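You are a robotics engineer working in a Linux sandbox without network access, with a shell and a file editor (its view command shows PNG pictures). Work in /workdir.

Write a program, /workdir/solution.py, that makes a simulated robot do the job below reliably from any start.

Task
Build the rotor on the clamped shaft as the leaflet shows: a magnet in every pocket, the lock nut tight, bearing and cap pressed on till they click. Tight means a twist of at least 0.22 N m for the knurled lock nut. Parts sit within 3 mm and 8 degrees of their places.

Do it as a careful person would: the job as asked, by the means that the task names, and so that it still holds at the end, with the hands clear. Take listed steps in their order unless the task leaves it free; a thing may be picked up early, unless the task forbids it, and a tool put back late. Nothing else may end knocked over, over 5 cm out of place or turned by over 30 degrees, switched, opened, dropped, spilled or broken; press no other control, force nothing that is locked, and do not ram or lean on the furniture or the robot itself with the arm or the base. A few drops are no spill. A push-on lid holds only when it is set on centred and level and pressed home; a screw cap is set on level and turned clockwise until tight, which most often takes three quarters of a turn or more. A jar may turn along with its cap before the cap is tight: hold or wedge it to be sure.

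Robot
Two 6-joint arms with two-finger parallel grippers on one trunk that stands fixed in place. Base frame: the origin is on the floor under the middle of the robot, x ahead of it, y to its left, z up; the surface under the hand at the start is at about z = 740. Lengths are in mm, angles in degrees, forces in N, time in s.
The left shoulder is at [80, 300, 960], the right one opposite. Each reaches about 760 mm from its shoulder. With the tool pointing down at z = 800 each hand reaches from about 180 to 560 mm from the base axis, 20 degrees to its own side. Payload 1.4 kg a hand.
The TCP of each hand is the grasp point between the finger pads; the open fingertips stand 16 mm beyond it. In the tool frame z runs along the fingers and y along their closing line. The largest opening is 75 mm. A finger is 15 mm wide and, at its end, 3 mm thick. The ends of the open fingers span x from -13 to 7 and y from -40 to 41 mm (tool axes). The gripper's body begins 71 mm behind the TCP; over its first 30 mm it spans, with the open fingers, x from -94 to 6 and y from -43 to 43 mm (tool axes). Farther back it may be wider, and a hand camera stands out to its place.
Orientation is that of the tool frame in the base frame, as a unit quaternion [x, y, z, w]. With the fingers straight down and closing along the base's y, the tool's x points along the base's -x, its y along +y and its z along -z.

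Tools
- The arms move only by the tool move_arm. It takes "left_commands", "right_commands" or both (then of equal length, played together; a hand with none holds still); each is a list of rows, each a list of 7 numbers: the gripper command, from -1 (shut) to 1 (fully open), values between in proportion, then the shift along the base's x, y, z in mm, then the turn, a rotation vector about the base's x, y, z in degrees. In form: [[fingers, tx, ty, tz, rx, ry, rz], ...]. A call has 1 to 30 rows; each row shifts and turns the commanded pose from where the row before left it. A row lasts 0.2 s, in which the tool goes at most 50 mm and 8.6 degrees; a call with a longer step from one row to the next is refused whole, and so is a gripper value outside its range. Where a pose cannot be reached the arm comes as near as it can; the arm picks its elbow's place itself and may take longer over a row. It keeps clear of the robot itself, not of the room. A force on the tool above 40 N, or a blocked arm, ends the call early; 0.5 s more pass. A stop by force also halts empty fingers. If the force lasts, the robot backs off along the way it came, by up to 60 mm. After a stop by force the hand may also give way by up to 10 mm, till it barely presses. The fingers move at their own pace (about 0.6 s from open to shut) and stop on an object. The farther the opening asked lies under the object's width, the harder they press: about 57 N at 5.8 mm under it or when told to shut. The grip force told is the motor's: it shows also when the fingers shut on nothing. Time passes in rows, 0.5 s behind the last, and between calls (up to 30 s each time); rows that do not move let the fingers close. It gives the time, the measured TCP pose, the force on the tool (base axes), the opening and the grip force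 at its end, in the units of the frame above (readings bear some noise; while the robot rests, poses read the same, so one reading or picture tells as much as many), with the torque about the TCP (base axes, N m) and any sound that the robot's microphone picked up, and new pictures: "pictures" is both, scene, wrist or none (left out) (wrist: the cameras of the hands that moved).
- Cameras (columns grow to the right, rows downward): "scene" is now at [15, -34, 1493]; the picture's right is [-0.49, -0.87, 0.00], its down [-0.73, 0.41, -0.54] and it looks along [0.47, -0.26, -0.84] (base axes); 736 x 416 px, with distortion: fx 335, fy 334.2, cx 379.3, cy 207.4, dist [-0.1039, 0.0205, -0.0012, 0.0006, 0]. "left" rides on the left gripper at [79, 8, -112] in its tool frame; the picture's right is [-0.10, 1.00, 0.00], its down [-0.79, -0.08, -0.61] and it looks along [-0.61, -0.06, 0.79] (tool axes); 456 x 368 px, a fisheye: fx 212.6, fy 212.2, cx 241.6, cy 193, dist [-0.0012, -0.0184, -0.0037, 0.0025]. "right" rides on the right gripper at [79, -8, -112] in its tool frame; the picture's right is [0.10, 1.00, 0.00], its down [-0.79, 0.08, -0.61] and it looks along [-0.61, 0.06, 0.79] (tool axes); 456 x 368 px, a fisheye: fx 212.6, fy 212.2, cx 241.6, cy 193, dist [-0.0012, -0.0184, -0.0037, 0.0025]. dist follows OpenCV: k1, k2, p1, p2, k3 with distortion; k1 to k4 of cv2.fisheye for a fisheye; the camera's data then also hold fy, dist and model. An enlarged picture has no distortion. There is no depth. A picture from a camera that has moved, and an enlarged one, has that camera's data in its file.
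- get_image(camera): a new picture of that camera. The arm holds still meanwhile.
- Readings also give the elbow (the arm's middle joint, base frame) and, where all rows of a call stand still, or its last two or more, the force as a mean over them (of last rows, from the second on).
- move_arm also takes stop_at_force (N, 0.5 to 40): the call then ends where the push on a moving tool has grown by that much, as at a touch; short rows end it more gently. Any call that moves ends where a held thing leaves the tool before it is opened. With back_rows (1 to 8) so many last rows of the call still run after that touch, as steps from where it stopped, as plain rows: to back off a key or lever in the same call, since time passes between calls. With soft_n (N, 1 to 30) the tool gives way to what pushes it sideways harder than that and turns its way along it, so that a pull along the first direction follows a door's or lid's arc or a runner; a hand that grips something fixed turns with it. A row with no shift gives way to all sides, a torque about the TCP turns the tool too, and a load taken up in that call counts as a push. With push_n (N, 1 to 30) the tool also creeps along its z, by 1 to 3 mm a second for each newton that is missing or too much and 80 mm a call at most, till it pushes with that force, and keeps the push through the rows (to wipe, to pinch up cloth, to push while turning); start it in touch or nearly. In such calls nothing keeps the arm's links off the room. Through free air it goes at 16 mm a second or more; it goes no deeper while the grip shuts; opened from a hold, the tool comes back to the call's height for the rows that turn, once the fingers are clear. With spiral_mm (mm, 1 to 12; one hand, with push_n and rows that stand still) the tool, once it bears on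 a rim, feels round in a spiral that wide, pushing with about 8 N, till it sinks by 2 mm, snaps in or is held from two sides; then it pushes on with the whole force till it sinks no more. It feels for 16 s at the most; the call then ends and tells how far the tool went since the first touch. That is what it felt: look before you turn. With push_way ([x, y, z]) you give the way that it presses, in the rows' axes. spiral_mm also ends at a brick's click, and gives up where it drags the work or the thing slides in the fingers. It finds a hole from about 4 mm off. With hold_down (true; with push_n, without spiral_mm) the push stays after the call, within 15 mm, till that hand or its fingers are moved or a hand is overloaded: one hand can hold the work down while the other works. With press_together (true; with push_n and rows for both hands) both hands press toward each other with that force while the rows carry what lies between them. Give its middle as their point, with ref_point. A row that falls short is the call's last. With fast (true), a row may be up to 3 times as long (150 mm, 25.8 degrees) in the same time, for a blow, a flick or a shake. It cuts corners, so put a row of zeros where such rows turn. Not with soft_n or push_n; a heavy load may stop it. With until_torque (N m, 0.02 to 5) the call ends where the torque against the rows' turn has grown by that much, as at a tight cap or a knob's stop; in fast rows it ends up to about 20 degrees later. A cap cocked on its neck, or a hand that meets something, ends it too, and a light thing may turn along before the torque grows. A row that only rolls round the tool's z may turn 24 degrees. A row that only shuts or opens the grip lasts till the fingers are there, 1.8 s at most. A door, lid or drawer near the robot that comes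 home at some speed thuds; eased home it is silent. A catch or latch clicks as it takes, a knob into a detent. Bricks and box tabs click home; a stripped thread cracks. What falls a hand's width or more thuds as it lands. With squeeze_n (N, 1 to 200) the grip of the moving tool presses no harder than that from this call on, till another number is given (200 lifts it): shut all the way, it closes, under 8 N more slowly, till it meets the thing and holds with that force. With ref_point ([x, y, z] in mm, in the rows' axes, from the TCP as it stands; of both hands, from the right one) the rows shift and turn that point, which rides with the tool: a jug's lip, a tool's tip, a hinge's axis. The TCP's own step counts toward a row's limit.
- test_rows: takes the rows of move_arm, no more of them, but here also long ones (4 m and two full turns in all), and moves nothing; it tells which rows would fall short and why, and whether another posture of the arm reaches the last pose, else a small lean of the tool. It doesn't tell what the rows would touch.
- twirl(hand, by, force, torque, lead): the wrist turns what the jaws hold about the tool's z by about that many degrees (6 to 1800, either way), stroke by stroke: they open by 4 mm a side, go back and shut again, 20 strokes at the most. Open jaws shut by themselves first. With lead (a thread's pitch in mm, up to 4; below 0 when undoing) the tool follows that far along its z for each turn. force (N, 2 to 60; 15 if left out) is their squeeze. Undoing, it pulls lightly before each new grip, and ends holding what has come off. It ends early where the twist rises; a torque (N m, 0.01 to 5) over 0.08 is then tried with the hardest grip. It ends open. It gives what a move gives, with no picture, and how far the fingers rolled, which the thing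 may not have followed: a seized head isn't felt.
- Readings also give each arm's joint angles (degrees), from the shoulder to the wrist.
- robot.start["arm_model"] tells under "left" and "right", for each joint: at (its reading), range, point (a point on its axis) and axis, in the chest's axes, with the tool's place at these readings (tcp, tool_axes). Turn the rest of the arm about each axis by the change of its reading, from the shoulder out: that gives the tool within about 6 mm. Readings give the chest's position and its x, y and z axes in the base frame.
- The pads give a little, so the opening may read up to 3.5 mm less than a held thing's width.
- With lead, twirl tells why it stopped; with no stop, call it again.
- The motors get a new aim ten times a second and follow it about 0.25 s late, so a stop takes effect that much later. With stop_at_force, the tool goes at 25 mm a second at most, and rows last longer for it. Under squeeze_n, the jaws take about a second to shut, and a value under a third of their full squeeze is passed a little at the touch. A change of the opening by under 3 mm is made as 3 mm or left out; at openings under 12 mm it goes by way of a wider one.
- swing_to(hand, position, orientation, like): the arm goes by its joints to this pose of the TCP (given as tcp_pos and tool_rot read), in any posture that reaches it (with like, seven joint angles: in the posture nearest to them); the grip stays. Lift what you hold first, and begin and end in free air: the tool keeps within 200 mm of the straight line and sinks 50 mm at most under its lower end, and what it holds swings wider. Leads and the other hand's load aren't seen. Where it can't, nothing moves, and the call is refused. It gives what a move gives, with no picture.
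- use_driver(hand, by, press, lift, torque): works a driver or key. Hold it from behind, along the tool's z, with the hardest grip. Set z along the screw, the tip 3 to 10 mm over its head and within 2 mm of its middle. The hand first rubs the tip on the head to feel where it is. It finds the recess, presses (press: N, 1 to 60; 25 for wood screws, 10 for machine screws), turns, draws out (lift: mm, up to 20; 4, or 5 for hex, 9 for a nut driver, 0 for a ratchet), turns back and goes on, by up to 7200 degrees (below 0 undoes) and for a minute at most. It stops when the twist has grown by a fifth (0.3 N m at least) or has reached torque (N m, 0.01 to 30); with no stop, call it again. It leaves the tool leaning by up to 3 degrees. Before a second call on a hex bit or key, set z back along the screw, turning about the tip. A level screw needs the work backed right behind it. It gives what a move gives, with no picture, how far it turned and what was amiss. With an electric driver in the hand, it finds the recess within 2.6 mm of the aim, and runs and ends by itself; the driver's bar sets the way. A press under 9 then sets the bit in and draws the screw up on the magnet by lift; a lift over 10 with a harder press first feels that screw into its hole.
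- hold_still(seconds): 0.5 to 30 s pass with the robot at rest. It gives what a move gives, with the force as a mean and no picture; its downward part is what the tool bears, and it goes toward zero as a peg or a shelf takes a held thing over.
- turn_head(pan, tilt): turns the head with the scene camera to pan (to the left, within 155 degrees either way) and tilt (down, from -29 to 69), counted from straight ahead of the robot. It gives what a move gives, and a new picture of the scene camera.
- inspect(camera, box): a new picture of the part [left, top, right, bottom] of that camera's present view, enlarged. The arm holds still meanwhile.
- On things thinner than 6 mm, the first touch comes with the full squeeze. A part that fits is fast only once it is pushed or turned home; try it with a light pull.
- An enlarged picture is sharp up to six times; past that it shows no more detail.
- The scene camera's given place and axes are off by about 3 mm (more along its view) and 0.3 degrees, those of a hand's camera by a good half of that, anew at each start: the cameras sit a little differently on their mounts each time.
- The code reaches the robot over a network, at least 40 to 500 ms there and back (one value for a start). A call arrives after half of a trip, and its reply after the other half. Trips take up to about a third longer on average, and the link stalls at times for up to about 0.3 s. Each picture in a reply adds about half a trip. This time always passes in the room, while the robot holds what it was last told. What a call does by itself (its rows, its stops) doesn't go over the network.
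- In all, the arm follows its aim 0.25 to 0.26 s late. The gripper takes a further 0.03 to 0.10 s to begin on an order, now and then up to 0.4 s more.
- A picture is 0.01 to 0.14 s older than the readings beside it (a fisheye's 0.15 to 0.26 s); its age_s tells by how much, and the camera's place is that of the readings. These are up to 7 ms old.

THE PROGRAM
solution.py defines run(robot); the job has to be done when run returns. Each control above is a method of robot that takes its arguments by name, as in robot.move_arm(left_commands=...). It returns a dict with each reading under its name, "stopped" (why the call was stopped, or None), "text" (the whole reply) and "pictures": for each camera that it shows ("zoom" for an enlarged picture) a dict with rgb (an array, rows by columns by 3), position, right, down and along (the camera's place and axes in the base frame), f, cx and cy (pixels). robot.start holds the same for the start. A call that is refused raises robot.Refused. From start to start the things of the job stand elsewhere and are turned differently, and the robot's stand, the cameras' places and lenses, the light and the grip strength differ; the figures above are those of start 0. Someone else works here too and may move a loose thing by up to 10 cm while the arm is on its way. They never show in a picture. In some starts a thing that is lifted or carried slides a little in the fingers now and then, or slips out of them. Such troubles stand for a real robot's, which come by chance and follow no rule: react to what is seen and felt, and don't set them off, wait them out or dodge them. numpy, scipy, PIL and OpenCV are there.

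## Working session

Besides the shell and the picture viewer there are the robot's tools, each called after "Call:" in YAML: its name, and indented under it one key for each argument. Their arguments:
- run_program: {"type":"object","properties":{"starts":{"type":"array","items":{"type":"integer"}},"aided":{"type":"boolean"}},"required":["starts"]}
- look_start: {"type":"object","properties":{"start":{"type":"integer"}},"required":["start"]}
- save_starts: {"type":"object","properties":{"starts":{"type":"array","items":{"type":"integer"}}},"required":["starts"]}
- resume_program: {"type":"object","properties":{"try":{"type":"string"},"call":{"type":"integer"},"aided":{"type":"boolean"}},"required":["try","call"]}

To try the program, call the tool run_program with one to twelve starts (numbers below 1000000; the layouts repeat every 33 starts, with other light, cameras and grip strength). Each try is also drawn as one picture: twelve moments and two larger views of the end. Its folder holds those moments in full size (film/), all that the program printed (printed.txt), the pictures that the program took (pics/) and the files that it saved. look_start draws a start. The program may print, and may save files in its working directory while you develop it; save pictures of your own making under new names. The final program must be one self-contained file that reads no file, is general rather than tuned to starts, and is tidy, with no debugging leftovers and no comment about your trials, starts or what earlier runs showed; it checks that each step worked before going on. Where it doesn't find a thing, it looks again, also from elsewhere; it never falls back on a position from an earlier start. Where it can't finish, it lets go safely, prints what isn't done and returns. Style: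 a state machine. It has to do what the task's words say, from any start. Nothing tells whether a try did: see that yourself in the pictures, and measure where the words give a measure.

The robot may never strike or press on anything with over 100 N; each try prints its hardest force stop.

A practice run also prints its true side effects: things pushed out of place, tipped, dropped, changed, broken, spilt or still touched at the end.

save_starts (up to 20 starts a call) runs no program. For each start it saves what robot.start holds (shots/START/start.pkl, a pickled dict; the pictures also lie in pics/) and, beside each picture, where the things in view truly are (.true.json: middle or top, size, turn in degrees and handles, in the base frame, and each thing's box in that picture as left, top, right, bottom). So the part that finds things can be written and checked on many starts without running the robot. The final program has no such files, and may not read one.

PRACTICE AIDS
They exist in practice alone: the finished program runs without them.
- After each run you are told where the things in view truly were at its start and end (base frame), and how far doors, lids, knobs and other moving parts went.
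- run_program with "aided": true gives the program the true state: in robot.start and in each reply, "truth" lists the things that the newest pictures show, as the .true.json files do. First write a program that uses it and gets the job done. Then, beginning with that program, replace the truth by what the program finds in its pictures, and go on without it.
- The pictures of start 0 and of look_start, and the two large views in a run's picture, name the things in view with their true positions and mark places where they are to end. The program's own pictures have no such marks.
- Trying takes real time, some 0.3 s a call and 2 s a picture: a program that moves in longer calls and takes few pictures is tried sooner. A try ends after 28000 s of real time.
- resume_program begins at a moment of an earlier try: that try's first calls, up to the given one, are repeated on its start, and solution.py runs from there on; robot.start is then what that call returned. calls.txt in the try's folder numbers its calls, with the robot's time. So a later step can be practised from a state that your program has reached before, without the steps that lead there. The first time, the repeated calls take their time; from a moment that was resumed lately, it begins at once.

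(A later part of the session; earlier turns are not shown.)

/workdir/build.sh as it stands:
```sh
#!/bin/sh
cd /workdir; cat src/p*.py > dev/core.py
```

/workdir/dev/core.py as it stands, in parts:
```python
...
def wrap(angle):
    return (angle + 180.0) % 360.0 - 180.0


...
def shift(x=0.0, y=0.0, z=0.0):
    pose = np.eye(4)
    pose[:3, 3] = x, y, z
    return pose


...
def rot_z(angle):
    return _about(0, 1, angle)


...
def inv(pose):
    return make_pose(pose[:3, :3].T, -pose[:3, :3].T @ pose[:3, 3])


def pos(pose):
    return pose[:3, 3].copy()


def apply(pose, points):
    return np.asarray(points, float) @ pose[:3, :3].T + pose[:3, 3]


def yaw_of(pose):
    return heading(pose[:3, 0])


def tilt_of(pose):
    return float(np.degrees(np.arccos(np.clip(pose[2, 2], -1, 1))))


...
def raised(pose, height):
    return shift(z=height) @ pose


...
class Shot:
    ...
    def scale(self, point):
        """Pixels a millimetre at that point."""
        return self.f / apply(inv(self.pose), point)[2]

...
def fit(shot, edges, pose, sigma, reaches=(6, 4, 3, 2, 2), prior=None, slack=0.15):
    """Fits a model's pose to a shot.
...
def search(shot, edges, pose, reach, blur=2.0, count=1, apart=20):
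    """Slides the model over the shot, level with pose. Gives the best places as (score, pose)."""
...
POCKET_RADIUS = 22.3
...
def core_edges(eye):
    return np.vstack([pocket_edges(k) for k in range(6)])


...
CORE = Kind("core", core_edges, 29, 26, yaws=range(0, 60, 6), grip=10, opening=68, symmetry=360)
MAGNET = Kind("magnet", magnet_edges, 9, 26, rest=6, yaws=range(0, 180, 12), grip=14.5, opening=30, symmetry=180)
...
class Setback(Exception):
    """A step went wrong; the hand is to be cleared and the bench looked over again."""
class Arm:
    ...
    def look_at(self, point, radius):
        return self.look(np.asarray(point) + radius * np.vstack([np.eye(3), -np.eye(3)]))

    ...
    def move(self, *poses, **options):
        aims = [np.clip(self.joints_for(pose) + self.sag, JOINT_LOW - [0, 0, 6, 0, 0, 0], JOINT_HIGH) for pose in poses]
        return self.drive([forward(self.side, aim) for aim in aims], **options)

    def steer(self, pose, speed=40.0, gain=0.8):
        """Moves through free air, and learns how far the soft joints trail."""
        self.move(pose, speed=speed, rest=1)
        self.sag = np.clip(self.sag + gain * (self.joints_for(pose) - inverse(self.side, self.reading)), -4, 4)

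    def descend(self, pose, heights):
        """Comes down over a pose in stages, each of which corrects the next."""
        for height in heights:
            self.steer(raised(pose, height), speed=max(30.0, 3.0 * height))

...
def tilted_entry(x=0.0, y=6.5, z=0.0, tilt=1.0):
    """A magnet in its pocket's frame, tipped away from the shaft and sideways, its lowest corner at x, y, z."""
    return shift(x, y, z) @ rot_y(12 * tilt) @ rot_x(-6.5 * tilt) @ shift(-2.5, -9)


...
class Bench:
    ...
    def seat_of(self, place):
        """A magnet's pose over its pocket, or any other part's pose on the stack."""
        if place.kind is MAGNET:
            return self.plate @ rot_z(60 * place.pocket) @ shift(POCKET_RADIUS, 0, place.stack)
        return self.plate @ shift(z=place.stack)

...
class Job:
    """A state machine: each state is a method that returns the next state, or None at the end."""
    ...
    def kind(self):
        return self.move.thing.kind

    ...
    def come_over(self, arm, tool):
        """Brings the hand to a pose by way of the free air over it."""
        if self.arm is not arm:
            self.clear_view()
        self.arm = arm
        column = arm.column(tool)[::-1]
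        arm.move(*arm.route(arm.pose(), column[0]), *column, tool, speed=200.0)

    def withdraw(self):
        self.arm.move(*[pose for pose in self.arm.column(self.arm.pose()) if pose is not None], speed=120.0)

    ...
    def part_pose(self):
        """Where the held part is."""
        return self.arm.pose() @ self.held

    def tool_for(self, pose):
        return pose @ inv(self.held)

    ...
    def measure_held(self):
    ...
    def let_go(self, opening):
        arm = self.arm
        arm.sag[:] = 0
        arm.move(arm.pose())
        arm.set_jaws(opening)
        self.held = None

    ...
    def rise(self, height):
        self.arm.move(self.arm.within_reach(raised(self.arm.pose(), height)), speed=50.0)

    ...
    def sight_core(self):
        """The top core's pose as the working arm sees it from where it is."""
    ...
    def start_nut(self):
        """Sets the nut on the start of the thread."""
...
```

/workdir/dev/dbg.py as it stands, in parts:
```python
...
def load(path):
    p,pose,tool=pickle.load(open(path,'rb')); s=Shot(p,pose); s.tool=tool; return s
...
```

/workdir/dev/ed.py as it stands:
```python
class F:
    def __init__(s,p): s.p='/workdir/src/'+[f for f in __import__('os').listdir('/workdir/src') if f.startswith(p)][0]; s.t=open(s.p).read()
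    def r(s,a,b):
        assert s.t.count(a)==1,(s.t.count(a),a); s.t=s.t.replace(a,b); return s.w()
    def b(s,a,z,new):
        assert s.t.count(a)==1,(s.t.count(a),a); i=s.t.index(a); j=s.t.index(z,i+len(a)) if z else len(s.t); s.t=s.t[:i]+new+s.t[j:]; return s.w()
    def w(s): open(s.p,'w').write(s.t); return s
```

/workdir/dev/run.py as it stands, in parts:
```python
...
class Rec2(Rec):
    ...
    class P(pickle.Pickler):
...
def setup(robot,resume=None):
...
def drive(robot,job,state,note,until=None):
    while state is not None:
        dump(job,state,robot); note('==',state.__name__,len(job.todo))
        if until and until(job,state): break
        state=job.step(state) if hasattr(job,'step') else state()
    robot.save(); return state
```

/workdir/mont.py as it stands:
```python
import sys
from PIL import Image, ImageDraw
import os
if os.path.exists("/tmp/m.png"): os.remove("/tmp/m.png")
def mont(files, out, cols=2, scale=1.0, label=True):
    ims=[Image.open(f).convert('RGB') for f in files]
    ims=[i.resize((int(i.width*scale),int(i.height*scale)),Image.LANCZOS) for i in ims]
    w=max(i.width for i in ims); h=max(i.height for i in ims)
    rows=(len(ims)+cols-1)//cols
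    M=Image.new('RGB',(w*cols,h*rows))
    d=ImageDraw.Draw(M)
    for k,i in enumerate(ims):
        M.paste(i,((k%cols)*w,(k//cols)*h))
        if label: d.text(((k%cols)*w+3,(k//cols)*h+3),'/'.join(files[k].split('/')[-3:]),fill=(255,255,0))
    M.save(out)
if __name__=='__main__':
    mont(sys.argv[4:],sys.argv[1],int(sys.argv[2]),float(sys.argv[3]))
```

Call:
run_program:
  starts: [0,1,2,4,5,6]

```text
start 0: the program ran to its end; ended at 459 s after 216 calls; force stops 0; side effects: ro magnet8 is still touched; picture: runs/041_start0/film.png
truly, at the start (base frame, mm): balance disc middle [652.0, -313.0, 759.0], turned -107.0 degrees; rotor core middle [558.0, 27.0, 753.0], turned -82.0 degrees; magnet block middle [341.0, 199.0, 759.0], turned -82.0 degrees; magnet block middle [348.0, 153.0, 759.0], turned -82.0 degrees; magnet block middle [354.0, 108.0, 759.0], turned -82.0 degrees; magnet block middle [361.0, 62.0, 759.0], turned -82.0 degrees; magnet block middle [395.0, 207.0, 759.0], turned -82.0 degrees; magnet block middle [402.0, 161.0, 759.0], turned -82.0 degrees; balance disc middle [625.0, -404.0, 759.0], turned -107.0 degrees; rotor core middle [614.0, -528.0, 758.0], turned -132.0 degrees; magnet block middle [409.0, 116.0, 759.0], turned -82.0 degrees; magnet block middle [415.0, 70.0, 759.0], turned -82.0 degrees; magnet block middle [450.0, 215.0, 759.0], turned -82.0 degrees; magnet block middle [456.0, 169.0, 759.0], turned -82.0 degrees; magnet block middle [463.0, 124.0, 759.0], turned -82.0 degrees; magnet block middle [470.0, 78.0, 759.0], turned -82.0 degrees
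truly, at the end (base frame, mm): balance disc middle [505.0, -80.0, 787.0], turned -147.0 degrees; rotor core middle [505.0, -80.0, 802.0], turned -90.0 degrees; magnet block middle [340.0, 199.0, 759.0], turned -82.0 degrees; magnet block middle [494.0, -100.0, 802.0], turned -29.0 degrees; magnet block middle [354.0, 108.0, 759.0], turned -82.0 degrees; magnet block middle [483.0, -80.0, 802.0], turned -90.0 degrees; magnet block middle [395.0, 207.0, 759.0], turned -82.0 degrees; magnet block middle [402.0, 161.0, 759.0], turned -82.0 degrees; balance disc middle [625.0, -404.0, 759.0], turned -107.0 degrees; rotor core middle [614.0, -528.0, 758.0], turned -132.0 degrees; magnet block middle [516.0, -61.0, 802.0], turned -31.0 degrees; magnet block middle [415.0, 70.0, 759.0], turned -82.0 degrees; magnet block middle [273.0, -33.0, 915.0], turned 120.0 degrees; magnet block middle [456.0, 169.0, 759.0], turned -82.0 degrees; magnet block middle [463.0, 124.0, 759.0], turned -82.0 degrees; magnet block middle [470.0, 78.0, 759.0], turned -82.0 degrees
left 14 setbacks 1

start 1: the program ran to its end; ended at 298 s after 129 calls; force stops 0; side effects: ro magnet2 is still touched; ro magnet2 does not stay where it was left; picture: runs/041_start1/film.png
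truly, at the start (base frame, mm): balance disc middle [495.0, -304.0, 759.0], turned -88.0 degrees; rotor core middle [244.0, -306.0, 753.0], turned -48.0 degrees; magnet block middle [397.0, 166.0, 759.0], turned -82.0 degrees; magnet block middle [403.0, 120.0, 759.0], turned -82.0 degrees; magnet block middle [409.0, 75.0, 759.0], turned -82.0 degrees; magnet block middle [415.0, 29.0, 759.0], turned -82.0 degrees; magnet block middle [451.0, 173.0, 759.0], turned -82.0 degrees; magnet block middle [457.0, 127.0, 759.0], turned -82.0 degrees; balance disc middle [498.0, -399.0, 759.0], turned -88.0 degrees; rotor core middle [365.0, -306.0, 757.0], turned -72.0 degrees; magnet block middle [463.0, 82.0, 759.0], turned -82.0 degrees; magnet block middle [469.0, 36.0, 759.0], turned -82.0 degrees; magnet block middle [506.0, 180.0, 759.0], turned -82.0 degrees; magnet block middle [512.0, 135.0, 759.0], turned -82.0 degrees; magnet block middle [518.0, 89.0, 759.0], turned -82.0 degrees; magnet block middle [524.0, 44.0, 759.0], turned -82.0 degrees
truly, at the end (base frame, mm): balance disc middle [495.0, -304.0, 759.0], turned -88.0 degrees; rotor core middle [405.0, -130.0, 802.0], turned -90.0 degrees; magnet block middle [397.0, 166.0, 759.0], turned -82.0 degrees; magnet block middle [403.0, 120.0, 759.0], turned -82.0 degrees; magnet block middle [428.0, -132.0, 827.0], turned -90.0 degrees; magnet block middle [415.0, 29.0, 759.0], turned -82.0 degrees; magnet block middle [451.0, 173.0, 759.0], turned -82.0 degrees; magnet block middle [457.0, 127.0, 759.0], turned -82.0 degrees; balance disc middle [405.0, -130.0, 787.0], turned -159.0 degrees; rotor core middle [365.0, -306.0, 757.0], turned -72.0 degrees; magnet block middle [463.0, 82.0, 759.0], turned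 -82.0 degrees; magnet block middle [469.0, 36.0, 759.0], turned -82.0 degrees; magnet block middle [506.0, 180.0, 759.0], turned -82.0 degrees; magnet block middle [512.0, 135.0, 759.0], turned -82.0 degrees; magnet block middle [518.0, 89.0, 759.0], turned -82.0 degrees; magnet block middle [524.0, 44.0, 759.0], turned -82.0 degrees
left 17 setbacks 1

start 2: the program ran to its end; ended at 832 s after 333 calls; force stops 0; side effects: ro magnet9 is still touched; picture: runs/041_start2/film.png
truly, at the start (base frame, mm): balance disc middle [521.0, -217.0, 759.0], turned -90.0 degrees; rotor core middle [263.0, -183.0, 753.0], turned -12.0 degrees; magnet block middle [489.0, 313.0, 759.0], turned -118.0 degrees; magnet block middle [468.0, 272.0, 759.0], turned -118.0 degrees; magnet block middle [447.0, 231.0, 759.0], turned -118.0 degrees; magnet block middle [425.0, 190.0, 759.0], turned -118.0 degrees; magnet block middle [538.0, 287.0, 759.0], turned -118.0 degrees; magnet block middle [517.0, 246.0, 759.0], turned -118.0 degrees; balance disc middle [521.0, -312.0, 759.0], turned -90.0 degrees; rotor core middle [627.0, -414.0, 753.0], turned 53.0 degrees; magnet block middle [495.0, 206.0, 759.0], turned -118.0 degrees; magnet block middle [474.0, 165.0, 759.0], turned -118.0 degrees; magnet block middle [587.0, 262.0, 759.0], turned -118.0 degrees; magnet block middle [565.0, 221.0, 759.0], turned -118.0 degrees; magnet block middle [544.0, 180.0, 759.0], turned -118.0 degrees; magnet block middle [523.0, 139.0, 759.0], turned -118.0 degrees
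truly, at the end (base frame, mm): balance disc middle [520.0, -217.0, 759.0], turned -90.0 degrees; rotor core middle [263.0, -183.0, 753.0], turned -12.0 degrees; magnet block middle [444.0, -10.0, 802.0], turned -153.0 degrees; magnet block middle [467.0, 272.0, 759.0], turned -118.0 degrees; magnet block middle [446.0, 231.0, 759.0], turned -118.0 degrees; magnet block middle [425.0, 191.0, 759.0], turned -118.0 degrees; magnet block middle [537.0, 287.0, 759.0], turned -118.0 degrees; magnet block middle [433.0, -29.0, 802.0], turned -91.0 degrees; balance disc middle [455.0, -30.0, 787.0], turned -160.0 degrees; rotor core middle [455.0, -30.0, 802.0], turned -92.0 degrees; magnet block middle [495.0, 206.0, 759.0], turned -118.0 degrees; magnet block middle [473.0, 165.0, 759.0], turned -118.0 degrees; magnet block middle [586.0, 262.0, 759.0], turned -118.0 degrees; magnet block middle [446.0, -47.0, 828.0], turned 148.0 degrees; magnet block middle [544.0, 180.0, 759.0], turned -118.0 degrees; magnet block middle [466.0, -49.0, 802.0], turned 28.0 degrees
left 14 setbacks 3

start 4: the program ran to its end; ended at 417 s after 206 calls; force stops 0; side effects: ro magnet11 is still touched; picture: runs/041_start4/film.png
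truly, at the start (base frame, mm): balance disc middle [485.0, -173.0, 759.0], turned -88.0 degrees; rotor core middle [450.0, -550.0, 753.0], turned -142.0 degrees; magnet block middle [553.0, 281.0, 759.0], turned -120.0 degrees; magnet block middle [530.0, 241.0, 759.0], turned -120.0 degrees; magnet block middle [507.0, 201.0, 759.0], turned -120.0 degrees; magnet block middle [484.0, 161.0, 759.0], turned -120.0 degrees; magnet block middle [600.0, 254.0, 759.0], turned -120.0 degrees; magnet block middle [578.0, 214.0, 759.0], turned -120.0 degrees; balance disc middle [489.0, -268.0, 759.0], turned -88.0 degrees; rotor core middle [524.0, -367.0, 758.0], turned 84.0 degrees; magnet block middle [555.0, 174.0, 759.0], turned -120.0 degrees; magnet block middle [532.0, 134.0, 759.0], turned -120.0 degrees; magnet block middle [648.0, 227.0, 759.0], turned -120.0 degrees; magnet block middle [625.0, 187.0, 759.0], turned -120.0 degrees; magnet block middle [603.0, 147.0, 759.0], turned -120.0 degrees; magnet block middle [580.0, 107.0, 759.0], turned -120.0 degrees
truly, at the end (base frame, mm): balance disc middle [485.0, -173.0, 759.0], turned -88.0 degrees; rotor core middle [450.0, -550.0, 753.0], turned -142.0 degrees; magnet block middle [552.0, 282.0, 759.0], turned -120.0 degrees; magnet block middle [432.0, -29.0, 802.0], turned -91.0 degrees; magnet block middle [445.0, -10.0, 802.0], turned -152.0 degrees; magnet block middle [600.0, 254.0, 759.0], turned -120.0 degrees; magnet block middle [577.0, 214.0, 759.0], turned -120.0 degrees; balance disc middle [455.0, -30.0, 787.0], turned -118.0 degrees; rotor core middle [455.0, -30.0, 802.0], turned -91.0 degrees; magnet block middle [531.0, 135.0, 759.0], turned -120.0 degrees; magnet block middle [648.0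, 227.0, 759.0], turned -120.0 degrees; magnet block middle [472.0, -10.0, 828.0], turned 150.0 degrees; knurled lock nut middle [655.0, -231.0, 746.0], turned 142.0 degrees; red-sealed bearing middle [371.0, -123.0, 749.0], turned -7.0 degrees; encoder cap middle [206.0, -161.0, 747.0], turned -69.0 degrees; magnet holder middle [566.0, 194.0, 747.0], turned -120.0 degrees
left 15 setbacks 2

start 5: the program ran to its end; ended at 308 s after 152 calls; force stops 0; side effects: ro magnet1 is still touched; picture: runs/041_start5/film.png
truly, at the start (base frame, mm): balance disc middle [521.0, -267.0, 759.0], turned -90.0 degrees; rotor core middle [313.0, -110.0, 753.0], turned -64.0 degrees; magnet block middle [381.0, 150.0, 759.0], turned -81.0 degrees; magnet block middle [388.0, 105.0, 759.0], turned -81.0 degrees; magnet block middle [395.0, 60.0, 759.0], turned -81.0 degrees; magnet block middle [403.0, 14.0, 759.0], turned -81.0 degrees; magnet block middle [435.0, 159.0, 759.0], turned -81.0 degrees; magnet block middle [443.0, 114.0, 759.0], turned -81.0 degrees; balance disc middle [521.0, -362.0, 759.0], turned -90.0 degrees; rotor core middle [390.0, -429.0, 756.0], turned -120.0 degrees; magnet block middle [450.0, 68.0, 759.0], turned -81.0 degrees; magnet block middle [457.0, 23.0, 759.0], turned -81.0 degrees; magnet block middle [490.0, 168.0, 759.0], turned -81.0 degrees; magnet block middle [497.0, 122.0, 759.0], turned -81.0 degrees; magnet block middle [504.0, 77.0, 759.0], turned -81.0 degrees; magnet block middle [511.0, 32.0, 759.0], turned -81.0 degrees
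truly, at the end (base frame, mm): balance disc middle [455.0, -80.0, 787.0], turned -70.0 degrees; rotor core middle [455.0, -80.0, 802.0], turned -89.0 degrees; magnet block middle [381.0, 150.0, 759.0], turned -81.0 degrees; magnet block middle [445.0, -104.0, 828.0], turned -30.0 degrees; magnet block middle [395.0, 60.0, 759.0], turned -81.0 degrees; magnet block middle [403.0, 14.0, 759.0], turned -81.0 degrees; magnet block middle [435.0, 159.0, 759.0], turned -81.0 degrees; magnet block middle [442.0, 114.0, 759.0], turned -81.0 degrees; balance disc middle [521.0, -362.0, 759.0], turned -90.0 degrees; magnet block middle [450.0, 68.0, 759.0], turned -81.0 degrees; magnet block middle [466.0, -60.0, 802.0], turned -29.0 degrees; magnet block middle [490.0, 168.0, 759.0], turned -81.0 degrees; magnet block middle [497.0, 122.0, 759.0], turned -81.0 degrees; magnet block middle [504.0, 77.0, 759.0], turned -81.0 degrees; magnet block middle [511.0, 32.0, 759.0], turned -81.0 degrees; knurled lock nut middle [529.0, -501.0, 749.0], turned -177.0 degrees
left 16 setbacks 1

start 6: the program ran to its end; ended at 830 s after 299 calls; force stops 0; side effects: ro magnet8 is still touched; picture: runs/041_start6/film.png
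truly, at the start (base frame, mm): balance disc middle [533.0, -291.0, 759.0], turned -86.0 degrees; rotor core middle [593.0, 0.0, 753.0], turned 39.0 degrees; magnet block middle [359.0, 220.0, 759.0], turned -72.0 degrees; magnet block middle [373.0, 176.0, 759.0], turned -72.0 degrees; magnet block middle [387.0, 133.0, 759.0], turned -72.0 degrees; magnet block middle [402.0, 89.0, 759.0], turned -72.0 degrees; magnet block middle [411.0, 237.0, 759.0], turned -72.0 degrees; magnet block middle [425.0, 194.0, 759.0], turned -72.0 degrees; balance disc middle [541.0, -386.0, 759.0], turned -86.0 degrees; rotor core middle [340.0, -483.0, 753.0], turned 100.0 degrees; magnet block middle [439.0, 150.0, 759.0], turned -72.0 degrees; magnet block middle [454.0, 106.0, 759.0], turned -72.0 degrees; magnet block middle [463.0, 254.0, 759.0], turned -72.0 degrees; magnet block middle [477.0, 211.0, 759.0], turned -72.0 degrees; magnet block middle [492.0, 167.0, 759.0], turned -72.0 degrees; magnet block middle [506.0, 123.0, 759.0], turned -72.0 degrees
truly, at the end (base frame, mm): balance disc middle [455.0, -80.0, 787.0], turned -129.0 degrees; rotor core middle [271.0, -20.0, 753.0], turned -90.0 degrees; magnet block middle [358.0, 220.0, 759.0], turned -72.0 degrees; magnet block middle [372.0, 176.0, 759.0], turned -72.0 degrees; magnet block middle [445.0, -100.0, 802.0], turned -28.0 degrees; magnet block middle [465.0, -60.0, 802.0], turned -29.0 degrees; magnet block middle [443.0, -61.0, 802.0], turned -148.0 degrees; magnet block middle [326.0, -92.0, 753.0], turned -90.0 degrees; balance disc middle [541.0, -386.0, 759.0], turned -86.0 degrees; rotor core middle [455.0, -80.0, 802.0], turned -88.0 degrees; magnet block middle [439.0, 150.0, 759.0],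 turned -72.0 degrees; magnet block middle [453.0, 106.0, 759.0], turned -72.0 degrees; magnet block middle [471.0, -96.0, 827.0], turned -148.0 degrees; magnet block middle [304.0, 62.0, 753.0], turned -90.0 degrees; magnet block middle [491.0, 167.0, 759.0], turned -72.0 degrees; magnet block middle [505.0, 123.0, 759.0], turned -72.0 degrees
left 14 setbacks 1
```

```bash
cd /workdir; for d in runs/041*; do echo $d $(tail -1 $d/notes.txt | cut -c1-60); grep -B2 SETBACK $d/notes.txt | cut -c1-150; done
```

```text
runs/041_start0 216 SETBACK the magnet is not in the hand
215 == carry 14
216 held 0.30 [2.6 3.7 1.9 y-0.0 t-1.6,0.1]
216 SETBACK the magnet is not in the hand
runs/041_start1 129 SETBACK magnet stuck
127 over [-0.4 -1.0 5.9 y0.0 t-0.2,0.2]
129 in [0.6 -2.1 -1.1 y0.2 t-0.1,0.9]
129 SETBACK magnet stuck
runs/041_start2 333 SETBACK magnet stuck
70 down [287.0 41.2 741.1 y70.1 t-0.3,-0.3]
74 == choose 19
74 SETBACK no disc is to be seen
--
132 see core 0.99 [289.5 40.7 740.5 y70.3 t0.1,-0.0]
135 grip 57.40 [-0.5 -0.3 0.1 y0.1 t0.1,0.1]
137 SETBACK the right arm was stopped: stopped in row 6 (right hand): the held thing left the tool; the commanded pose is now the measured one
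--
331 over [2.6 0.1 6.5 y0.0 t-0.5,0.3]
333 in [1.8 -0.1 -1.3 y-0.2 t-0.9,-0.5]
333 SETBACK magnet stuck
runs/041_start4 206 SETBACK magnet stuck
24 stock nut 0.70 1.00 [655.6 -237.1 739.9 y0.0 t0.5,-0.1]
54 == choose 19
54 SETBACK no disc is to be seen
--
204 over [0.1 0.6 2.5 y-0.1 t0.0,-0.0]
206 in [2.6 -2.0 -2.1 y0.5 t0.4,0.8]
206 SETBACK magnet stuck
runs/041_start5 152 SETBACK magnet stuck
150 over [0.3 0.7 3.9 y0.2 t-0.1,-0.2]
152 in [-2.6 -1.4 -0.9 y-0.3 t-0.6,0.1]
152 SETBACK magnet stuck
runs/041_start6 299 SETBACK magnet stuck
297 over [-0.2 0.1 2.9 y-0.1 t0.4,0.2]
299 in [1.5 5.9 -5.8 y-0.1 t0.4,-1.3]
299 SETBACK magnet stuck
```

```bash
cd /workdir; for d in runs/041*; do echo $d; awk '/ plan magnet/{p=$5" "$9 $10} / carry /{k=$4} / held /{h=$3$4","$5","$6","$8} / core /{if(!c)c=$3$4","$5","$6","$7} /== insert/{c=""} / over /{o=$3","$4","$5} / in /{print $1,p,"pk"k,"held",h,"core",c,"over",o,"in",$3","$4","$5}' $d/notes.txt; done; python3 mont.py /tmp/m.png 6 0.62 runs/041_start0/sh/0216_held.jpg $(for s in 1 2 4 5 6; do ls runs/041_start$s/sh/*held.jpg | tail -1; done) $(for s in 0 1 2 4 5 6; do ls runs/041_start$s/sh/*core.jpg | tail -1; done)
```

```text
runs/041_start0
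127 right y180.0t9.9,0.0] pk0 held 1.00[-0.0,1.8,0.5,t-3.1,-1.1] core 0.77[-0.3,-0.9,-0.3,y-0.1 over [0.9,0.9,4.5 in [0.2,-0.6,-9.9
152 right y180.0t19.6,0.0] pk1 held 1.00[-0.5,0.3,1.5,t-4.0,-0.3] core 0.79[-0.6,-0.0,-0.4,y0.0 over [0.5,0.8,3.2 in [0.2,0.8,-10.7
177 right y180.0t24.2,0.0] pk4 held 1.00[0.0,0.2,1.5,t-4.9,-0.8] core 0.82[-0.2,-0.5,-0.2,y0.3 over [0.2,-1.6,4.1 in [-0.2,-0.4,-11.5
216 left y180.0t24.2,0.0] pk14 held 0.30[2.6,3.7,1.9,t-1.6,0.1] core 0.82[-0.2,-0.5,-0.2,y0.3 over [0.2,-1.6,4.1 in the,magnet,is
runs/041_start1
129 right y180.0t9.9,0.0] pk3 held 0.97[1.7,-0.8,5.2,t-3.7,-0.0] core 0.85[0.2,-0.2,-0.1,y0.3 over [-0.4,-1.0,5.9 in [0.6,-2.1,-1.1
runs/041_start2
137  pkNone held theright,arm,was,stopped core core0.83,1.00,[628.0,-417.6 over [-0.3,0.3,109.6 in the,right,arm
211 left y-0.0t-14.8,0.0] pk0 held 0.79[-0.3,-1.2,1.2,t3.4,-0.3] core 0.76[-2.1,-0.3,1.0,y-0.1 over [-0.6,-0.2,3.4 in [0.8,-0.8,-8.2
236 left y-0.0t-14.8,0.0] pk5 held 0.88[-0.6,-0.2,1.9,t3.3,0.0] core 0.74[-0.4,0.8,-0.0,y-0.5 over [-1.3,-0.4,4.3 in [-0.1,-0.4,-9.4
285 right y180.0t9.9,0.0] pk2 held 1.00[0.6,1.3,2.0,t-3.2,-0.4] core 0.88[-0.3,0.9,-0.5,y-1.1 over [-0.9,0.9,6.2 in [-1.4,0.0,-14.2
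333 right y180.0t9.9,0.0] pk1 held 0.95[-0.8,1.2,1.6,t-3.2,-1.0] core 0.72[0.5,-0.6,-0.1,y-1.7 over [2.6,0.1,6.5 in [1.8,-0.1,-1.3
runs/041_start4
156 left y-0.0t-9.9,0.0] pk0 held 0.97[-0.1,0.6,1.7,t3.3,-0.0] core 0.74[0.2,0.3,-0.5,y0.2 over [-1.1,-0.2,5.3 in [-0.1,-2.8,-6.9
181 left y-0.0t-9.9,0.0] pk5 held 0.97[-0.8,0.3,2.1,t3.4,-0.1] core 0.71[-0.2,0.6,-0.2,y-0.3 over [-2.7,-0.9,5.2 in [1.3,-0.2,-12.5
206 left y-0.0t-24.2,0.0] pk4 held 0.97[-1.0,0.3,1.4,t4.9,-0.4] core 0.78[0.4,1.7,0.1,y-0.9 over [0.1,0.6,2.5 in [2.6,-2.0,-2.1
runs/041_start5
127 right y180.0t14.8,0.0] pk4 held 1.00[-0.2,-0.5,1.8,t-3.8,-0.2] core 0.88[-0.8,-0.3,0.8,y-0.1 over [-0.1,-0.4,3.5 in [-0.1,0.9,-13.5
152 right y180.0t14.8,0.0] pk1 held 1.00[-0.2,-0.5,1.9,t-3.7,-0.4] core 0.75[0.6,-0.4,0.1,y0.2 over [0.3,0.7,3.9 in [-2.6,-1.4,-0.9
runs/041_start6
154 right y180.0t14.8,0.0] pk4 held 1.00[0.7,-0.1,3.4,t-3.8,-0.3] core 0.88[-0.7,-0.5,0.0,y0.4 over [-1.3,-0.8,2.9 in [-0.1,-0.1,-13.1
181 left y180.0t19.6,0.0] pk5 held 1.00[0.0,1.4,1.7,t-4.4,-0.1] core 0.76[0.3,1.7,0.4,y0.4 over [1.3,1.1,3.7 in [0.1,-0.2,-11.0
209 right y180.0t19.6,0.0] pk1 held 1.00[-0.0,-0.9,1.9,t-4.3,-0.3] core 0.82[0.5,-0.5,-0.2,y1.0 over [1.3,0.4,4.8 in [-0.1,0.3,-14.0
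299 right y180.0t14.8,0.0] pk2 held 0.85[3.4,-1.5,2.3,t-0.4,0.2] core 0.84[1.2,1.8,-0.4,y1.8 over [-0.2,0.1,2.9 in [1.5,5.9,-5.8
```

View /tmp/m.png

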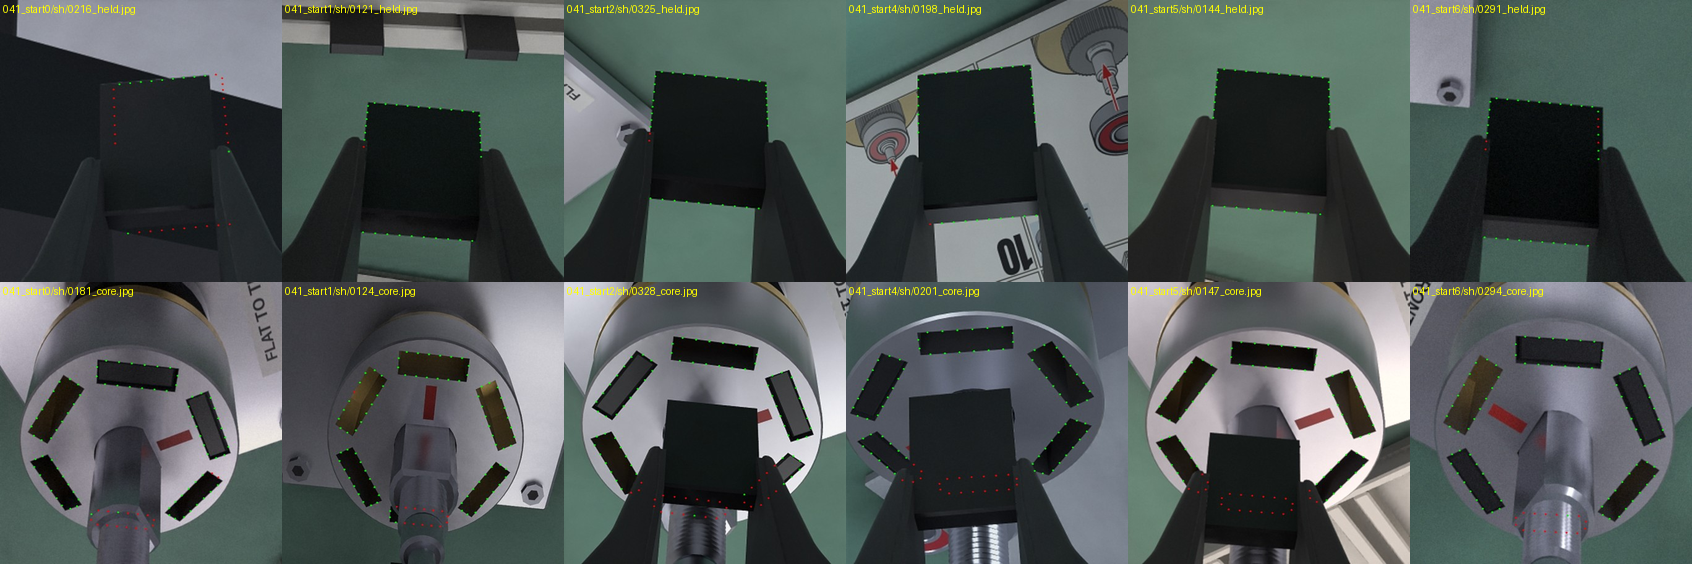

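```bash
cd /workdir; grep "stock disc" runs/041_start[24]/notes.txt | cut -c6-110; grep -h "stock" runs/041_start*/notes.txt | awk '$5>0.6{print $3,$4,$5}' | sort | awk '{a[$1]=a[$1]" "$2"/"$3}END{for(k in a)print k,a[k]}' | cut -c1-330; python3 - <<'E'
import pickle
L=pickle.load(open('runs/036_start14/log.pkl','rb')); print(L[-1][2]['truth'][2])
import sys; sys.path.insert(0,'dev')
from dbg import *
# joint stiffness
rows=[]
for n,kw,r in L:
    if n=='move_arm': rows.append((kw,r))
E
```

```text
041_start2/notes.txt:18 stock disc 0.70 0.52 [522.8 -219.3 757.1 y0.0 t-0.1,0.1]
041_start2/notes.txt:19 stock disc 0.66 0.57 [522.3 -314.3 757.0 y0.0 t-0.2,0.2]
041_start2/notes.txt:20 stock disc 0.16 0.15 [585.9 275.1 757.0 y-0.0 t-0.0,-0.0]
041_start2/notes.txt:21 stock disc 0.15 0.11 [516.9 119.3 757.0 y-0.0 t-0.0,-0.0]
041_start2/notes.txt:22 stock disc 0.15 0.11 [505.8 -477.0 757.0 y0.0 t0.0,-0.0]
041_start2/notes.txt:90 stock disc 0.70 0.48 [522.8 -219.3 757.1 y0.0 t-0.1,0.2]
041_start2/notes.txt:91 stock disc 0.66 0.63 [522.2 -314.3 757.1 y0.0 t-0.3,0.2]
041_start2/notes.txt:92 stock disc 0.16 0.15 [506.0 -477.0 757.0 y0.0 t-0.0,0.0]
041_start2/notes.txt:93 stock disc 0.16 0.09 [579.9 274.3 757.0 y-0.0 t0.0,0.0]
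041_start2/notes.txt:152 stock disc 0.69 0.54 [522.2 -218.9 757.1 y0.0 t-0.2,0.2]
041_start2/notes.txt:153 stock disc 0.16 0.22 [506.8 -477.9 757.0 y-0.0 t-0.0,-0.0]
041_start4/notes.txt:18 stock disc 0.68 0.57 [485.4 -178.2 757.1 y0.0 t-0.1,0.1]
041_start4/notes.txt:19 stock disc 0.67 0.54 [489.5 -273.0 757.1 y0.0 t-0.3,0.2]
041_start4/notes.txt:20 stock disc 0.16 0.11 [636.5 235.4 757.0 y0.0 t-0.0,0.0]
041_start4/notes.txt:21 stock disc 0.15 0.15 [482.3 157.0 757.0 y-0.0 t0.0,0.0]
041_start4/notes.txt:66 stock disc 0.68 0.52 [485.4 -178.1 757.1 y0.0 t-0.1,0.1]
041_start4/notes.txt:67 stock disc 0.67 0.65 [489.4 -272.9 757.1 y0.0 t-0.4,0.3]
041_start4/notes.txt:68 stock disc 0.16 0.11 [578.9 101.8 757.0 y-0.0 t0.0,0.0]
041_start4/notes.txt:69 stock disc 0.16 0.11 [639.1 237.7 757.0 y0.0 t0.0,-0.0]
core  0.73/1.00 0.76/1.00 0.80/1.00 0.81/1.00 0.82/1.00 0.82/1.00 0.82/1.00 0.82/1.00 0.82/1.00 0.82/1.00 0.82/1.00 0.82/1.00 0.83/1.00 0.84/0.96 0.84/1.00 0.84/1.00 0.84/1.00 0.85/1.00
cap  0.86/0.96 0.86/0.98 0.86/0.98 0.86/0.98 0.87/0.89 0.87/0.96 0.87/0.98 0.88/0.78 0.88/0.93
nut  0.64/0.76 0.65/1.00 0.67/0.96 0.67/0.98 0.67/0.98 0.69/0.96 0.70/1.00 0.70/1.00 0.70/1.00
bearing  0.68/0.80 0.69/0.88 0.69/0.89 0.70/0.96 0.70/1.00 0.71/0.84 0.71/0.95 0.72/0.64 0.72/0.68
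disc  0.64/0.70 0.65/0.70 0.66/0.63 0.66/0.67 0.66/0.70 0.66/0.70 0.66/0.72 0.66/0.74 0.66/0.85 0.67/0.65
{'name': 'magnet block', 'centre': [333.0, 241.0, 759.0], 'size': [18.0, 5.0, 26.0], 'yaw': -70.0, 'tilt': 0, 'foot_top_z': [746.0, 772.0]}
```

```bash
cd /workdir/dev; python3 - <<'E'
from ed import F
f=F('p7')
f.b('    def sight_core(self):','    def start_nut(self):','''    def sight_core(self):
        """The pose of the pocket that is being filled, as the working arm sees it from where it is."""
        place = self.move.place
        guess = self.plate @ shift(z=place.stack - CORE.height)
        shot = self.arm.look_at(apply(guess, [0, 0, CORE.height]), 36)
        edges = core_edges(None)
        _, pose = search(shot, edges, guess, 6 * shot.scale(pos(guess)), 2.0)[0]
        match = fit(shot, edges, pose, [3, 3, 1.5, 0.5, 0.5, 2], (8, 5, 3, 2, 2), guess)
        note("core", match.share, inv(guess) @ match.pose, shot=shot, edges=edges, match=match)
        if match.share < 0.4:
            raise Setback("the core is not to be seen")
        return match.pose @ rot_z(60 * place.pocket) @ shift(POCKET_RADIUS, 0, CORE.height)

    def insert_magnet(self):
        """Tips a corner of the magnet into the pocket, draws it into the pocket's corner and rights it."""
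        arm, place, turn = self.arm, self.move.place, self.move.turn
        goal = self.bench.seat_of(place) @ turn
        self.come_over(arm, self.tool_for(raised(goal, 22)))
        for attempt in range(3):
            arm.steer(self.tool_for(raised(goal, 18)))
            self.measure_held()
            pocket = self.sight_core()

            def tool(*entry):
                return self.tool_for(pocket @ tilted_entry(*entry) @ turn)

            def corner():
                return apply(inv(pocket) @ self.part_pose() @ inv(turn), [2.5, 9, 0])

            arm.descend(tool(), (12, 7, 3))
            note("over", corner())
            arm.move(tool(0, 6.5, -5), speed=15.0)
            note("touch", corner(), arm.force @ pocket[:3, :3])
            push = np.array([4.0, 10.0])
            for tilt in (1, 1, 1, 0.5, 0):
                push = np.clip(push + 2 * ([3.6, 10.2] - corner()[:2]), [0, 6], [14, 22])
                arm.move(tool(*push, -6 - 3 * (tilt == 0), tilt), speed=20.0)
                note("push", tilt, push, corner(), arm.force @ pocket[:3, :3])
            for stroke in range(5):
                if corner()[2] < -3.5:
                    break
                push = rot_z(225 + 135 * stroke)[:2, 0] * 8 + [2.5, 9]
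                arm.move(tool(*push, -7, 0), speed=20.0)
                note("rub", push, corner(), arm.force @ pocket[:3, :3])
            if corner()[2] < -3.5:
                arm.move(tool(2.5, 9, -14, 0), speed=20.0)
                note("in", attempt, corner(), arm.force @ pocket[:3, :3])
                self.let_go(27)
                return self.check_pocket
            arm.move(tool(2.5, 9, 0, 0), tool(2.5, 9, 15, 0), speed=30.0)
        raise Setback("the magnet does not go into its pocket")

    def check_pocket(self):
        self.rise(25)
        self.sight_core()
        self.withdraw()
        self.todo.remove(self.move.place)
        return self.choose

''')
f.r('''        if match.share < 0.5:
            raise Setback("the %s is not in the hand" % kind.name)
        self.held = inv(shot.tool) @ match.pose
''','''        if abs(arm.width + 1 - 2 * kind.radius) > 3:
            raise Setback("the %s is not in the hand" % kind.name)
        if match.share > 0.6:
            self.held = inv(shot.tool) @ match.pose
''')
f.r("if match.share > 0.6:\n                    matches","if match.share + score > 1.0:\n                    matches")
E
cd /workdir; ./build.sh; ls runs/041_start5/st | sort -n | tr '\n' ' '; grep "==" runs/041_start5/notes.txt | tail -9 | tr '\n' ' '; cat > solution.py <<'E'
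import sys; sys.path.insert(0,'/workdir/dev')
from run import *
def run(robot):
    robot,job,state,note=setup(robot,'041_start5/131')
    mh=job.measure_held
    def m():
        mh(); P=job.part_pose(); c=apply(P,[0,0,13]); T=[t for t in robot.log[-1][2].get('truth',[]) if 'magnet b' in t['name']]
        if T and job.kind is MAGNET:
            t=min(T,key=lambda t:np.linalg.norm(t['centre']-c)); note('TRUTH',(c-t['centre'])@P[:3,:3],'tilt',tilt_of(P),t['tilt'],'yaw',wrap(2*(yaw_of(P)+90-t['yaw']))/2)
    core.Job.measure_held=lambda s:m()
    try: drive(robot,job,state,note,lambda j,s:len(j.todo)<=4)
    except Exception: print(traceback.format_exc()[-300:])
    print('left',len(job.todo),'setbacks',job.setbacks)
E
```

```text
0.pkl 51.pkl 62.pkl 63.pkl 75.pkl 79.pkl 89.pkl 90.pkl 103.pkl 107.pkl 118.pkl 119.pkl 132.pkl 143.pkl 144.pkl 103 == check_seat 18 107 == choose 17 107 == pick 17 118 == carry 17 119 == insert_magnet 17 132 == choose 16 132 == pick 16 143 == carry 16 144 == insert_magnet 16 
```

```bash
cd /workdir; sed -i 's#041_start5/131#041_start5/132#' solution.py
```

```text
(no output)
```

Call:
resume_program:
  try: "041_start5"
  call: 132
  aided: true

```text
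start 5: the program ran to its end; ended at 848 s after 296 calls; force stops 0; side effects: ro magnet9 is still touched; picture: runs/042_start5/film.png
truly, at the start (base frame, mm): balance disc middle [521.0, -267.0, 759.0], turned -90.0 degrees; rotor core middle [313.0, -110.0, 753.0], turned -64.0 degrees; magnet block middle [381.0, 150.0, 759.0], turned -81.0 degrees; magnet block middle [388.0, 105.0, 759.0], turned -81.0 degrees; magnet block middle [395.0, 60.0, 759.0], turned -81.0 degrees; magnet block middle [403.0, 14.0, 759.0], turned -81.0 degrees; magnet block middle [435.0, 159.0, 759.0], turned -81.0 degrees; magnet block middle [443.0, 114.0, 759.0], turned -81.0 degrees; balance disc middle [521.0, -362.0, 759.0], turned -90.0 degrees; rotor core middle [390.0, -429.0, 756.0], turned -120.0 degrees; magnet block middle [450.0, 68.0, 759.0], turned -81.0 degrees; magnet block middle [457.0, 23.0, 759.0], turned -81.0 degrees; magnet block middle [490.0, 168.0, 759.0], turned -81.0 degrees; magnet block middle [497.0, 122.0, 759.0], turned -81.0 degrees; magnet block middle [504.0, 77.0, 759.0], turned -81.0 degrees; magnet block middle [511.0, 32.0, 759.0], turned -81.0 degrees
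truly, at the end (base frame, mm): balance disc middle [455.0, -80.0, 787.0], turned -70.0 degrees; rotor core middle [455.0, -80.0, 802.0], turned -87.0 degrees; magnet block middle [477.0, -79.0, 802.0], turned -88.0 degrees; magnet block middle [444.0, -100.0, 802.0], turned -28.0 degrees; magnet block middle [432.0, -80.0, 802.0], turned -88.0 degrees; magnet block middle [401.0, 14.0, 759.0], turned -81.0 degrees; magnet block middle [264.0, -17.0, 753.0], turned 140.0 degrees; magnet block middle [441.0, 113.0, 759.0], turned -81.0 degrees; balance disc middle [521.0, -362.0, 759.0], turned -90.0 degrees; rotor core middle [455.0, -80.0, 837.0], turned -94.0 degrees; magnet block middle [466.0, -99.0, 820.0], turned -154.0 degrees; magnet block middle [465.0, -60.0, 802.0], turned -28.0 degrees; magnet block middle [488.0, 168.0, 759.0], turned -81.0 degrees; magnet block middle [445.0, -100.0, 882.0], turned 150.0 degrees; magnet block middle [443.0, -61.0, 802.0], turned -148.0 degrees; magnet block middle [510.0, 31.0, 759.0], turned -81.0 degrees
left 10 setbacks 1
```

```bash
cd /workdir; grep -E "TRUTH|SETB" runs/042*/notes.txt | cut -c1-100 | head -14; grep -E "== insert| over | touch | push | rub | in " runs/042*/notes.txt | cut -c1-90 | head -64
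```

```text
144 TRUTH [ 1.75 -0.31  3.65] tilt 11.61 8 yaw -0.45
147 TRUTH [-2.47 -1.31 -0.25] tilt 0.58 4 yaw 0.32
178 TRUTH [ 1.11 -0.92 -2.01] tilt 4.61 1 yaw -0.09
181 TRUTH [ 2.35 -2.18  0.57] tilt 0.63 5 yaw 0.03
209 TRUTH [ 1.15  0.88 -0.  ] tilt 3.68 1 yaw 0.61
231 TRUTH [-0.21  0.08 -1.29] tilt 3.59 1 yaw -0.15
256 TRUTH [-0.26 -1.71  0.46] tilt 7.28 4 yaw 0.12
259 TRUTH [-1.1  -3.08  0.48] tilt 0.57 3 yaw -0.26
292 TRUTH [ 1.14 -0.23  4.9 ] tilt 12.88 8 yaw -1.06
295 TRUTH [-1.17 -3.25  0.56] tilt 0.78 4 yaw 0.12
324 TRUTH [3.29 1.6  0.5 ] tilt 4.58 0 yaw 0.77
344 TRUTH [ 0.89 -1.16  2.72] tilt 12.76 8 yaw -1.37
364 TRUTH [ 4.09 -2.15 -2.77] tilt 0.51 1 yaw 0.49
367 TRUTH [ 7.33 -1.61 -3.6 ] tilt 0.43 1 yaw 0.52
144 == insert_magnet 16
151 over [-0.02  6.55  4.49]
152 touch [-0.77  6.18 -2.23] [ 2.62 -2.77 -0.5 ]
153 push 1 [12.74 18.03] [ 5.28 12.94 -1.81] [ 0.1  -0.17  0.4 ]
154 push 1 [ 9.38 12.54] [ 6.56 12.83 -2.23] [-1.36  1.98  1.9 ]
155 push 1 [3.46 7.29] [ 6.26 12.45 -2.26] [1.38 0.21 1.2 ]
156 push 0.50 [0. 6.] [-1.03  6.62 -1.2 ] [ 0.55 -0.95 -0.5 ]
157 push 0 [ 9.25 13.16] [ 3.33 10.9  -2.43] [ 0.26 -1.46  0.9 ]
158 rub [-3.16  3.34] [ 0.24  6.34 -3.59] [ 2.81 -0.7   0.5 ]
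159 in 0 [ 2.04  9.05 -7.49] [-0.44 -1.05  0.6 ]
178 == insert_magnet 15
185 over [-0.94  6.04  8.67]
186 touch [-0.9   6.65 -0.39] [1.44 0.32 2.61]
187 push 1 [13.01 17.1 ] [ 3.96 10.56 -1.74] [-3.34 -1.19  0.29]
188 push 1 [12.29 16.39] [ 4.08 10.74 -2.64] [ 0.37 -0.56  0.4 ]
189 push 1 [11.32 15.31] [ 4.26 10.38 -2.94] [ 1.32  0.28 -0.19]
190 push 0.50 [ 9.99 14.96] [ 4.33  9.3  -2.4 ] [-1.76 -1.06 -0.91]
191 push 0 [ 8.53 16.76] [ 3.67  9.03 -5.74] [-5.56 -1.65  0.18]
192 in 0 [  3.72   8.21 -10.9 ] [3.68 1.   0.61]
256 == insert_magnet 14
263 over [0.21 5.94 2.51]
264 touch [-1.24  5.36 -0.12] [ 0.2 -0.1  0.1]
265 push 1 [13.67 19.69] [ 5.67 11.1  -1.25] [-0.1 -0.7  1.7]
266 push 1 [ 9.53 17.89] [ 9.85 16.06 -2.31] [ 1.1 -0.  -0.6]
267 push 1 [0.   6.18] [11.06 14.25 -0.23] [2.4  2.69 3.5 ]
268 push 0.50 [0. 6.] [18.26 18.5   5.09] [5.9  3.59 3.  ]
269 push 0 [0. 6.] [25.4  20.4  11.07] [8.91 6.18 5.81]
270 rub [-3.16  3.34] [25.92 20.4  12.07] [6.4  3.69 6.8 ]
271 rub [10.5  9. ] [9.91 8.66 0.06] [-4.3 -1.4  2.1]
272 rub [-3.16 14.66] [ 1.11 11.08 -1.2 ] [ 5.6   1.29 -0.3 ]
273 rub [2.5 1. ] [ 2.98  6.47 -2.26] [0.6 1.9 0.6]
274 rub [ 8.16 14.66] [ 3.1   9.73 -5.86] [-1.7 -2.8 -0.3]
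275 in 0 [ 2.55  9.37 -6.31] [4.   0.99 1.4 ]
292 == insert_magnet 13
299 over [-0.66  6.04  2.8 ]
300 touch [0.78 7.81 0.57] [2.6 2.  3.1]
301 push 1 [ 9.63 14.78] [ 0.31  9.99 -6.  ] [3.8 1.5 0.8]
302 push 1 [14.  15.2] [ 4.96 11.46 -7.62] [ 0.   0.1 11.5]
303 push 1 [11.27 12.68] [ 6.92 12.02 -5.63] [1.4 0.6 1.4]
304 push 0.50 [4.63 9.04] [36.41 29.3  25.95] [3.2 1.1 3.9]
305 push 0 [0. 6.] [17.19 16.85  2.  ] [0.4 0.1 2.6]
306 rub [-3.16  3.34] [  1.91   8.48 -11.9 ] [-2.9 -1.6 -2.7]
307 in 0 [  2.43   9.84 -10.85] [-2.6 -1.   1.3]
364 == insert_magnet 12
371 over [0.12 4.76 3.42]
372 touch [ 0.42  6.48 -4.26] [-0.29 -0.3   0.  ]
373 push 1 [10.35 17.45] [ 7.68 13.5  -4.96] [ 0.04 -5.78 -0.31]
374 push 1 [ 2.19 10.85] [ 5.01 15.12 -4.88] [1.16 3.83 1.2 ]
375 push 1 [0. 6.] [ 4.5  13.25 -4.83] [1.55 2.91 0.9 ]
376 push 0.50 [0. 6.] [ 3.07 12.51 -4.58] [0.6  1.04 2.1 ]
377 push 0 [1.05 6.  ] [ 3.67 12.36 -4.21] [ 1.   -2.3   0.89]
378 in 0 [ 3.55 13.78 -4.35] [ 0.34 -2.84  2.9 ]
404 over [0.0 0.3 109.3 y0.1 t-0.4,-0.5]
405 touch 104.50 [0.6 0.9 96.5 y-0.2 t-0.3,-0.2] [ 0.7  0.6 -3.3]
424 == insert_magnet 10
```

```bash
cd /workdir/runs/042_start5; awk '($1>=265&&$1<=270)||($1>=301&&$1<=305)' log.txt | cut -c1-330; grep -E "plan magnet| held | core " notes.txt | tail -12 | cut -c1-140; python3 ../../mont.py /tmp/m.png 6 0.62 sh/0364_held.jpg sh/0367_held.jpg sh/0368_core.jpg sh/038*_core.jpg sh/0295_held.jpg sh/0181_held.jpg
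```

```text
265 t549 move_ r n5 g-1.00 [-13.4, -13.1, -1.1, 0.0, 0.0, -0.0]  p[427.4, -89.1, 842.3] F[0.1, 0.7, 1.7] T[0.01, -0.04, 0.02] w16.8 
266 t550 move_ r n2 g-1.00 [4.1, 1.8, 0.0, 0.0, 0.0, -0.0]  p[423.8, -93.7, 841.5] F[-1.1, 0.0, -0.6] T[0.01, -0.03, 0.0] w16.8 
267 t551 move_ r n4 g-1.00 [9.3, 11.6, 0.1, -0.0, -0.0, 0.0]  p[423.6, -91.4, 844.1] F[-2.4, -2.7, 3.5] T[0.24, -0.39, -0.05] w16.8 
268 t553 move_ r n4 g-1.00 [2.5, 1.5, 0.9, -3.3, 6.0, -0.5]  p[419.5, -93.9, 850.4] F[-5.9, -3.6, 3.0] T[0.13, -0.27, -0.03] w16.8 
269 t554 move_ r n4 g-1.00 [2.5, 1.3, -2.5, -3.3, 6.0, -0.2]  p[415.4, -94.1, 856.7] F[-8.9, -6.2, 5.8] T[0.24, -0.47, -0.11] w16.8 
270 t555 move_ r n2 g-1.00 [3.0, 2.6, 2.0, -0.0, -0.0, 0.0]  p[415.2, -93.9, 857.7] F[-6.4, -3.7, 6.8] T[0.19, -0.43, -0.09] w16.8 
301 t610 move_ r n3 g-1.00 [7.6, 7.2, -1.5, -0.0, -0.0, 0.0]  p[481.8, -79.7, 841.0] F[3.8, 1.5, 0.8] T[-0.02, 0.08, -0.02] w16.8 
302 t613 move_ r n11 g-1.00 [-9.1, -6.9, -41.2, -2.4, 4.4, -0.0]  p[485.9, -78.5, 839.2] F[0.0, 0.1, 11.5] T[0.06, 0.0, 0.07] w16.8 
303 t616 move_ r n11 g-1.00 [10.6, 4.7, 41.1, 2.4, -4.3, -0.0]  p[487.7, -78.1, 841.1] F[1.4, 0.6, 1.4] T[0.0, -0.03, 0.0] w16.8 
304 t617 move_ r n4 g-1.00 [-5.3, -3.0, -0.4, 3.2, -6.0, -0.5]  p[511.4, -63.8, 869.2] F[3.2, 1.1, 3.9] T[0.03, -0.06, 0.02] w16.8 
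305 t619 move_ r n4 g-1.00 [-5.4, -3.5, -4.5, 3.3, -6.0, -0.2]  p[492.5, -76.1, 844.6] F[0.4, 0.1, 2.6] T[-0.02, -0.06, -0.03] w16.8 
383 plan core 0.14 right [2.5 -0.4 27.6 y-10.0 t-14.6,2.6] [393.7 -433.7 740.2 y149.0 t-7.0,0.5] None False
386 see core 1.00 [387.0 -431.3 741.4 y148.9 t-6.8,0.4]
389 see core 0.99 [386.7 -429.3 742.2 y149.2 t-6.8,0.3]
395 held 1.00 [1.0 -1.1 0.4 y0.1 t-0.2,0.1]
398 held 0.99 [0.0 -0.1 -0.1 y0.1 t-0.1,0.1]
400 seated core 0.72 [0.1 -0.4 -0.0 y-0.0 t-0.0,0.0]
411 seated core 0.94 [-0.1 0.6 8.7 y-4.0 t-0.0,-2.8]
412 plan magnet 0.00 right [1.7 -0.0 31.9 y-0.0 t-9.9,0.0] [286.3 51.7 740.0 y-149.8 t0.0,0.0] 1 False
424 held 0.97 [-1.0 1.2 0.7 y-0.2 t3.5,-0.0]
427 held 0.97 [-0.0 -0.0 0.0 y0.1 t0.1,0.1]
428 core 0.10 [-3.7 2.6 0.1 y-1.1 t-0.0,0.1]
428 SETBACK the core is not to be seen
```

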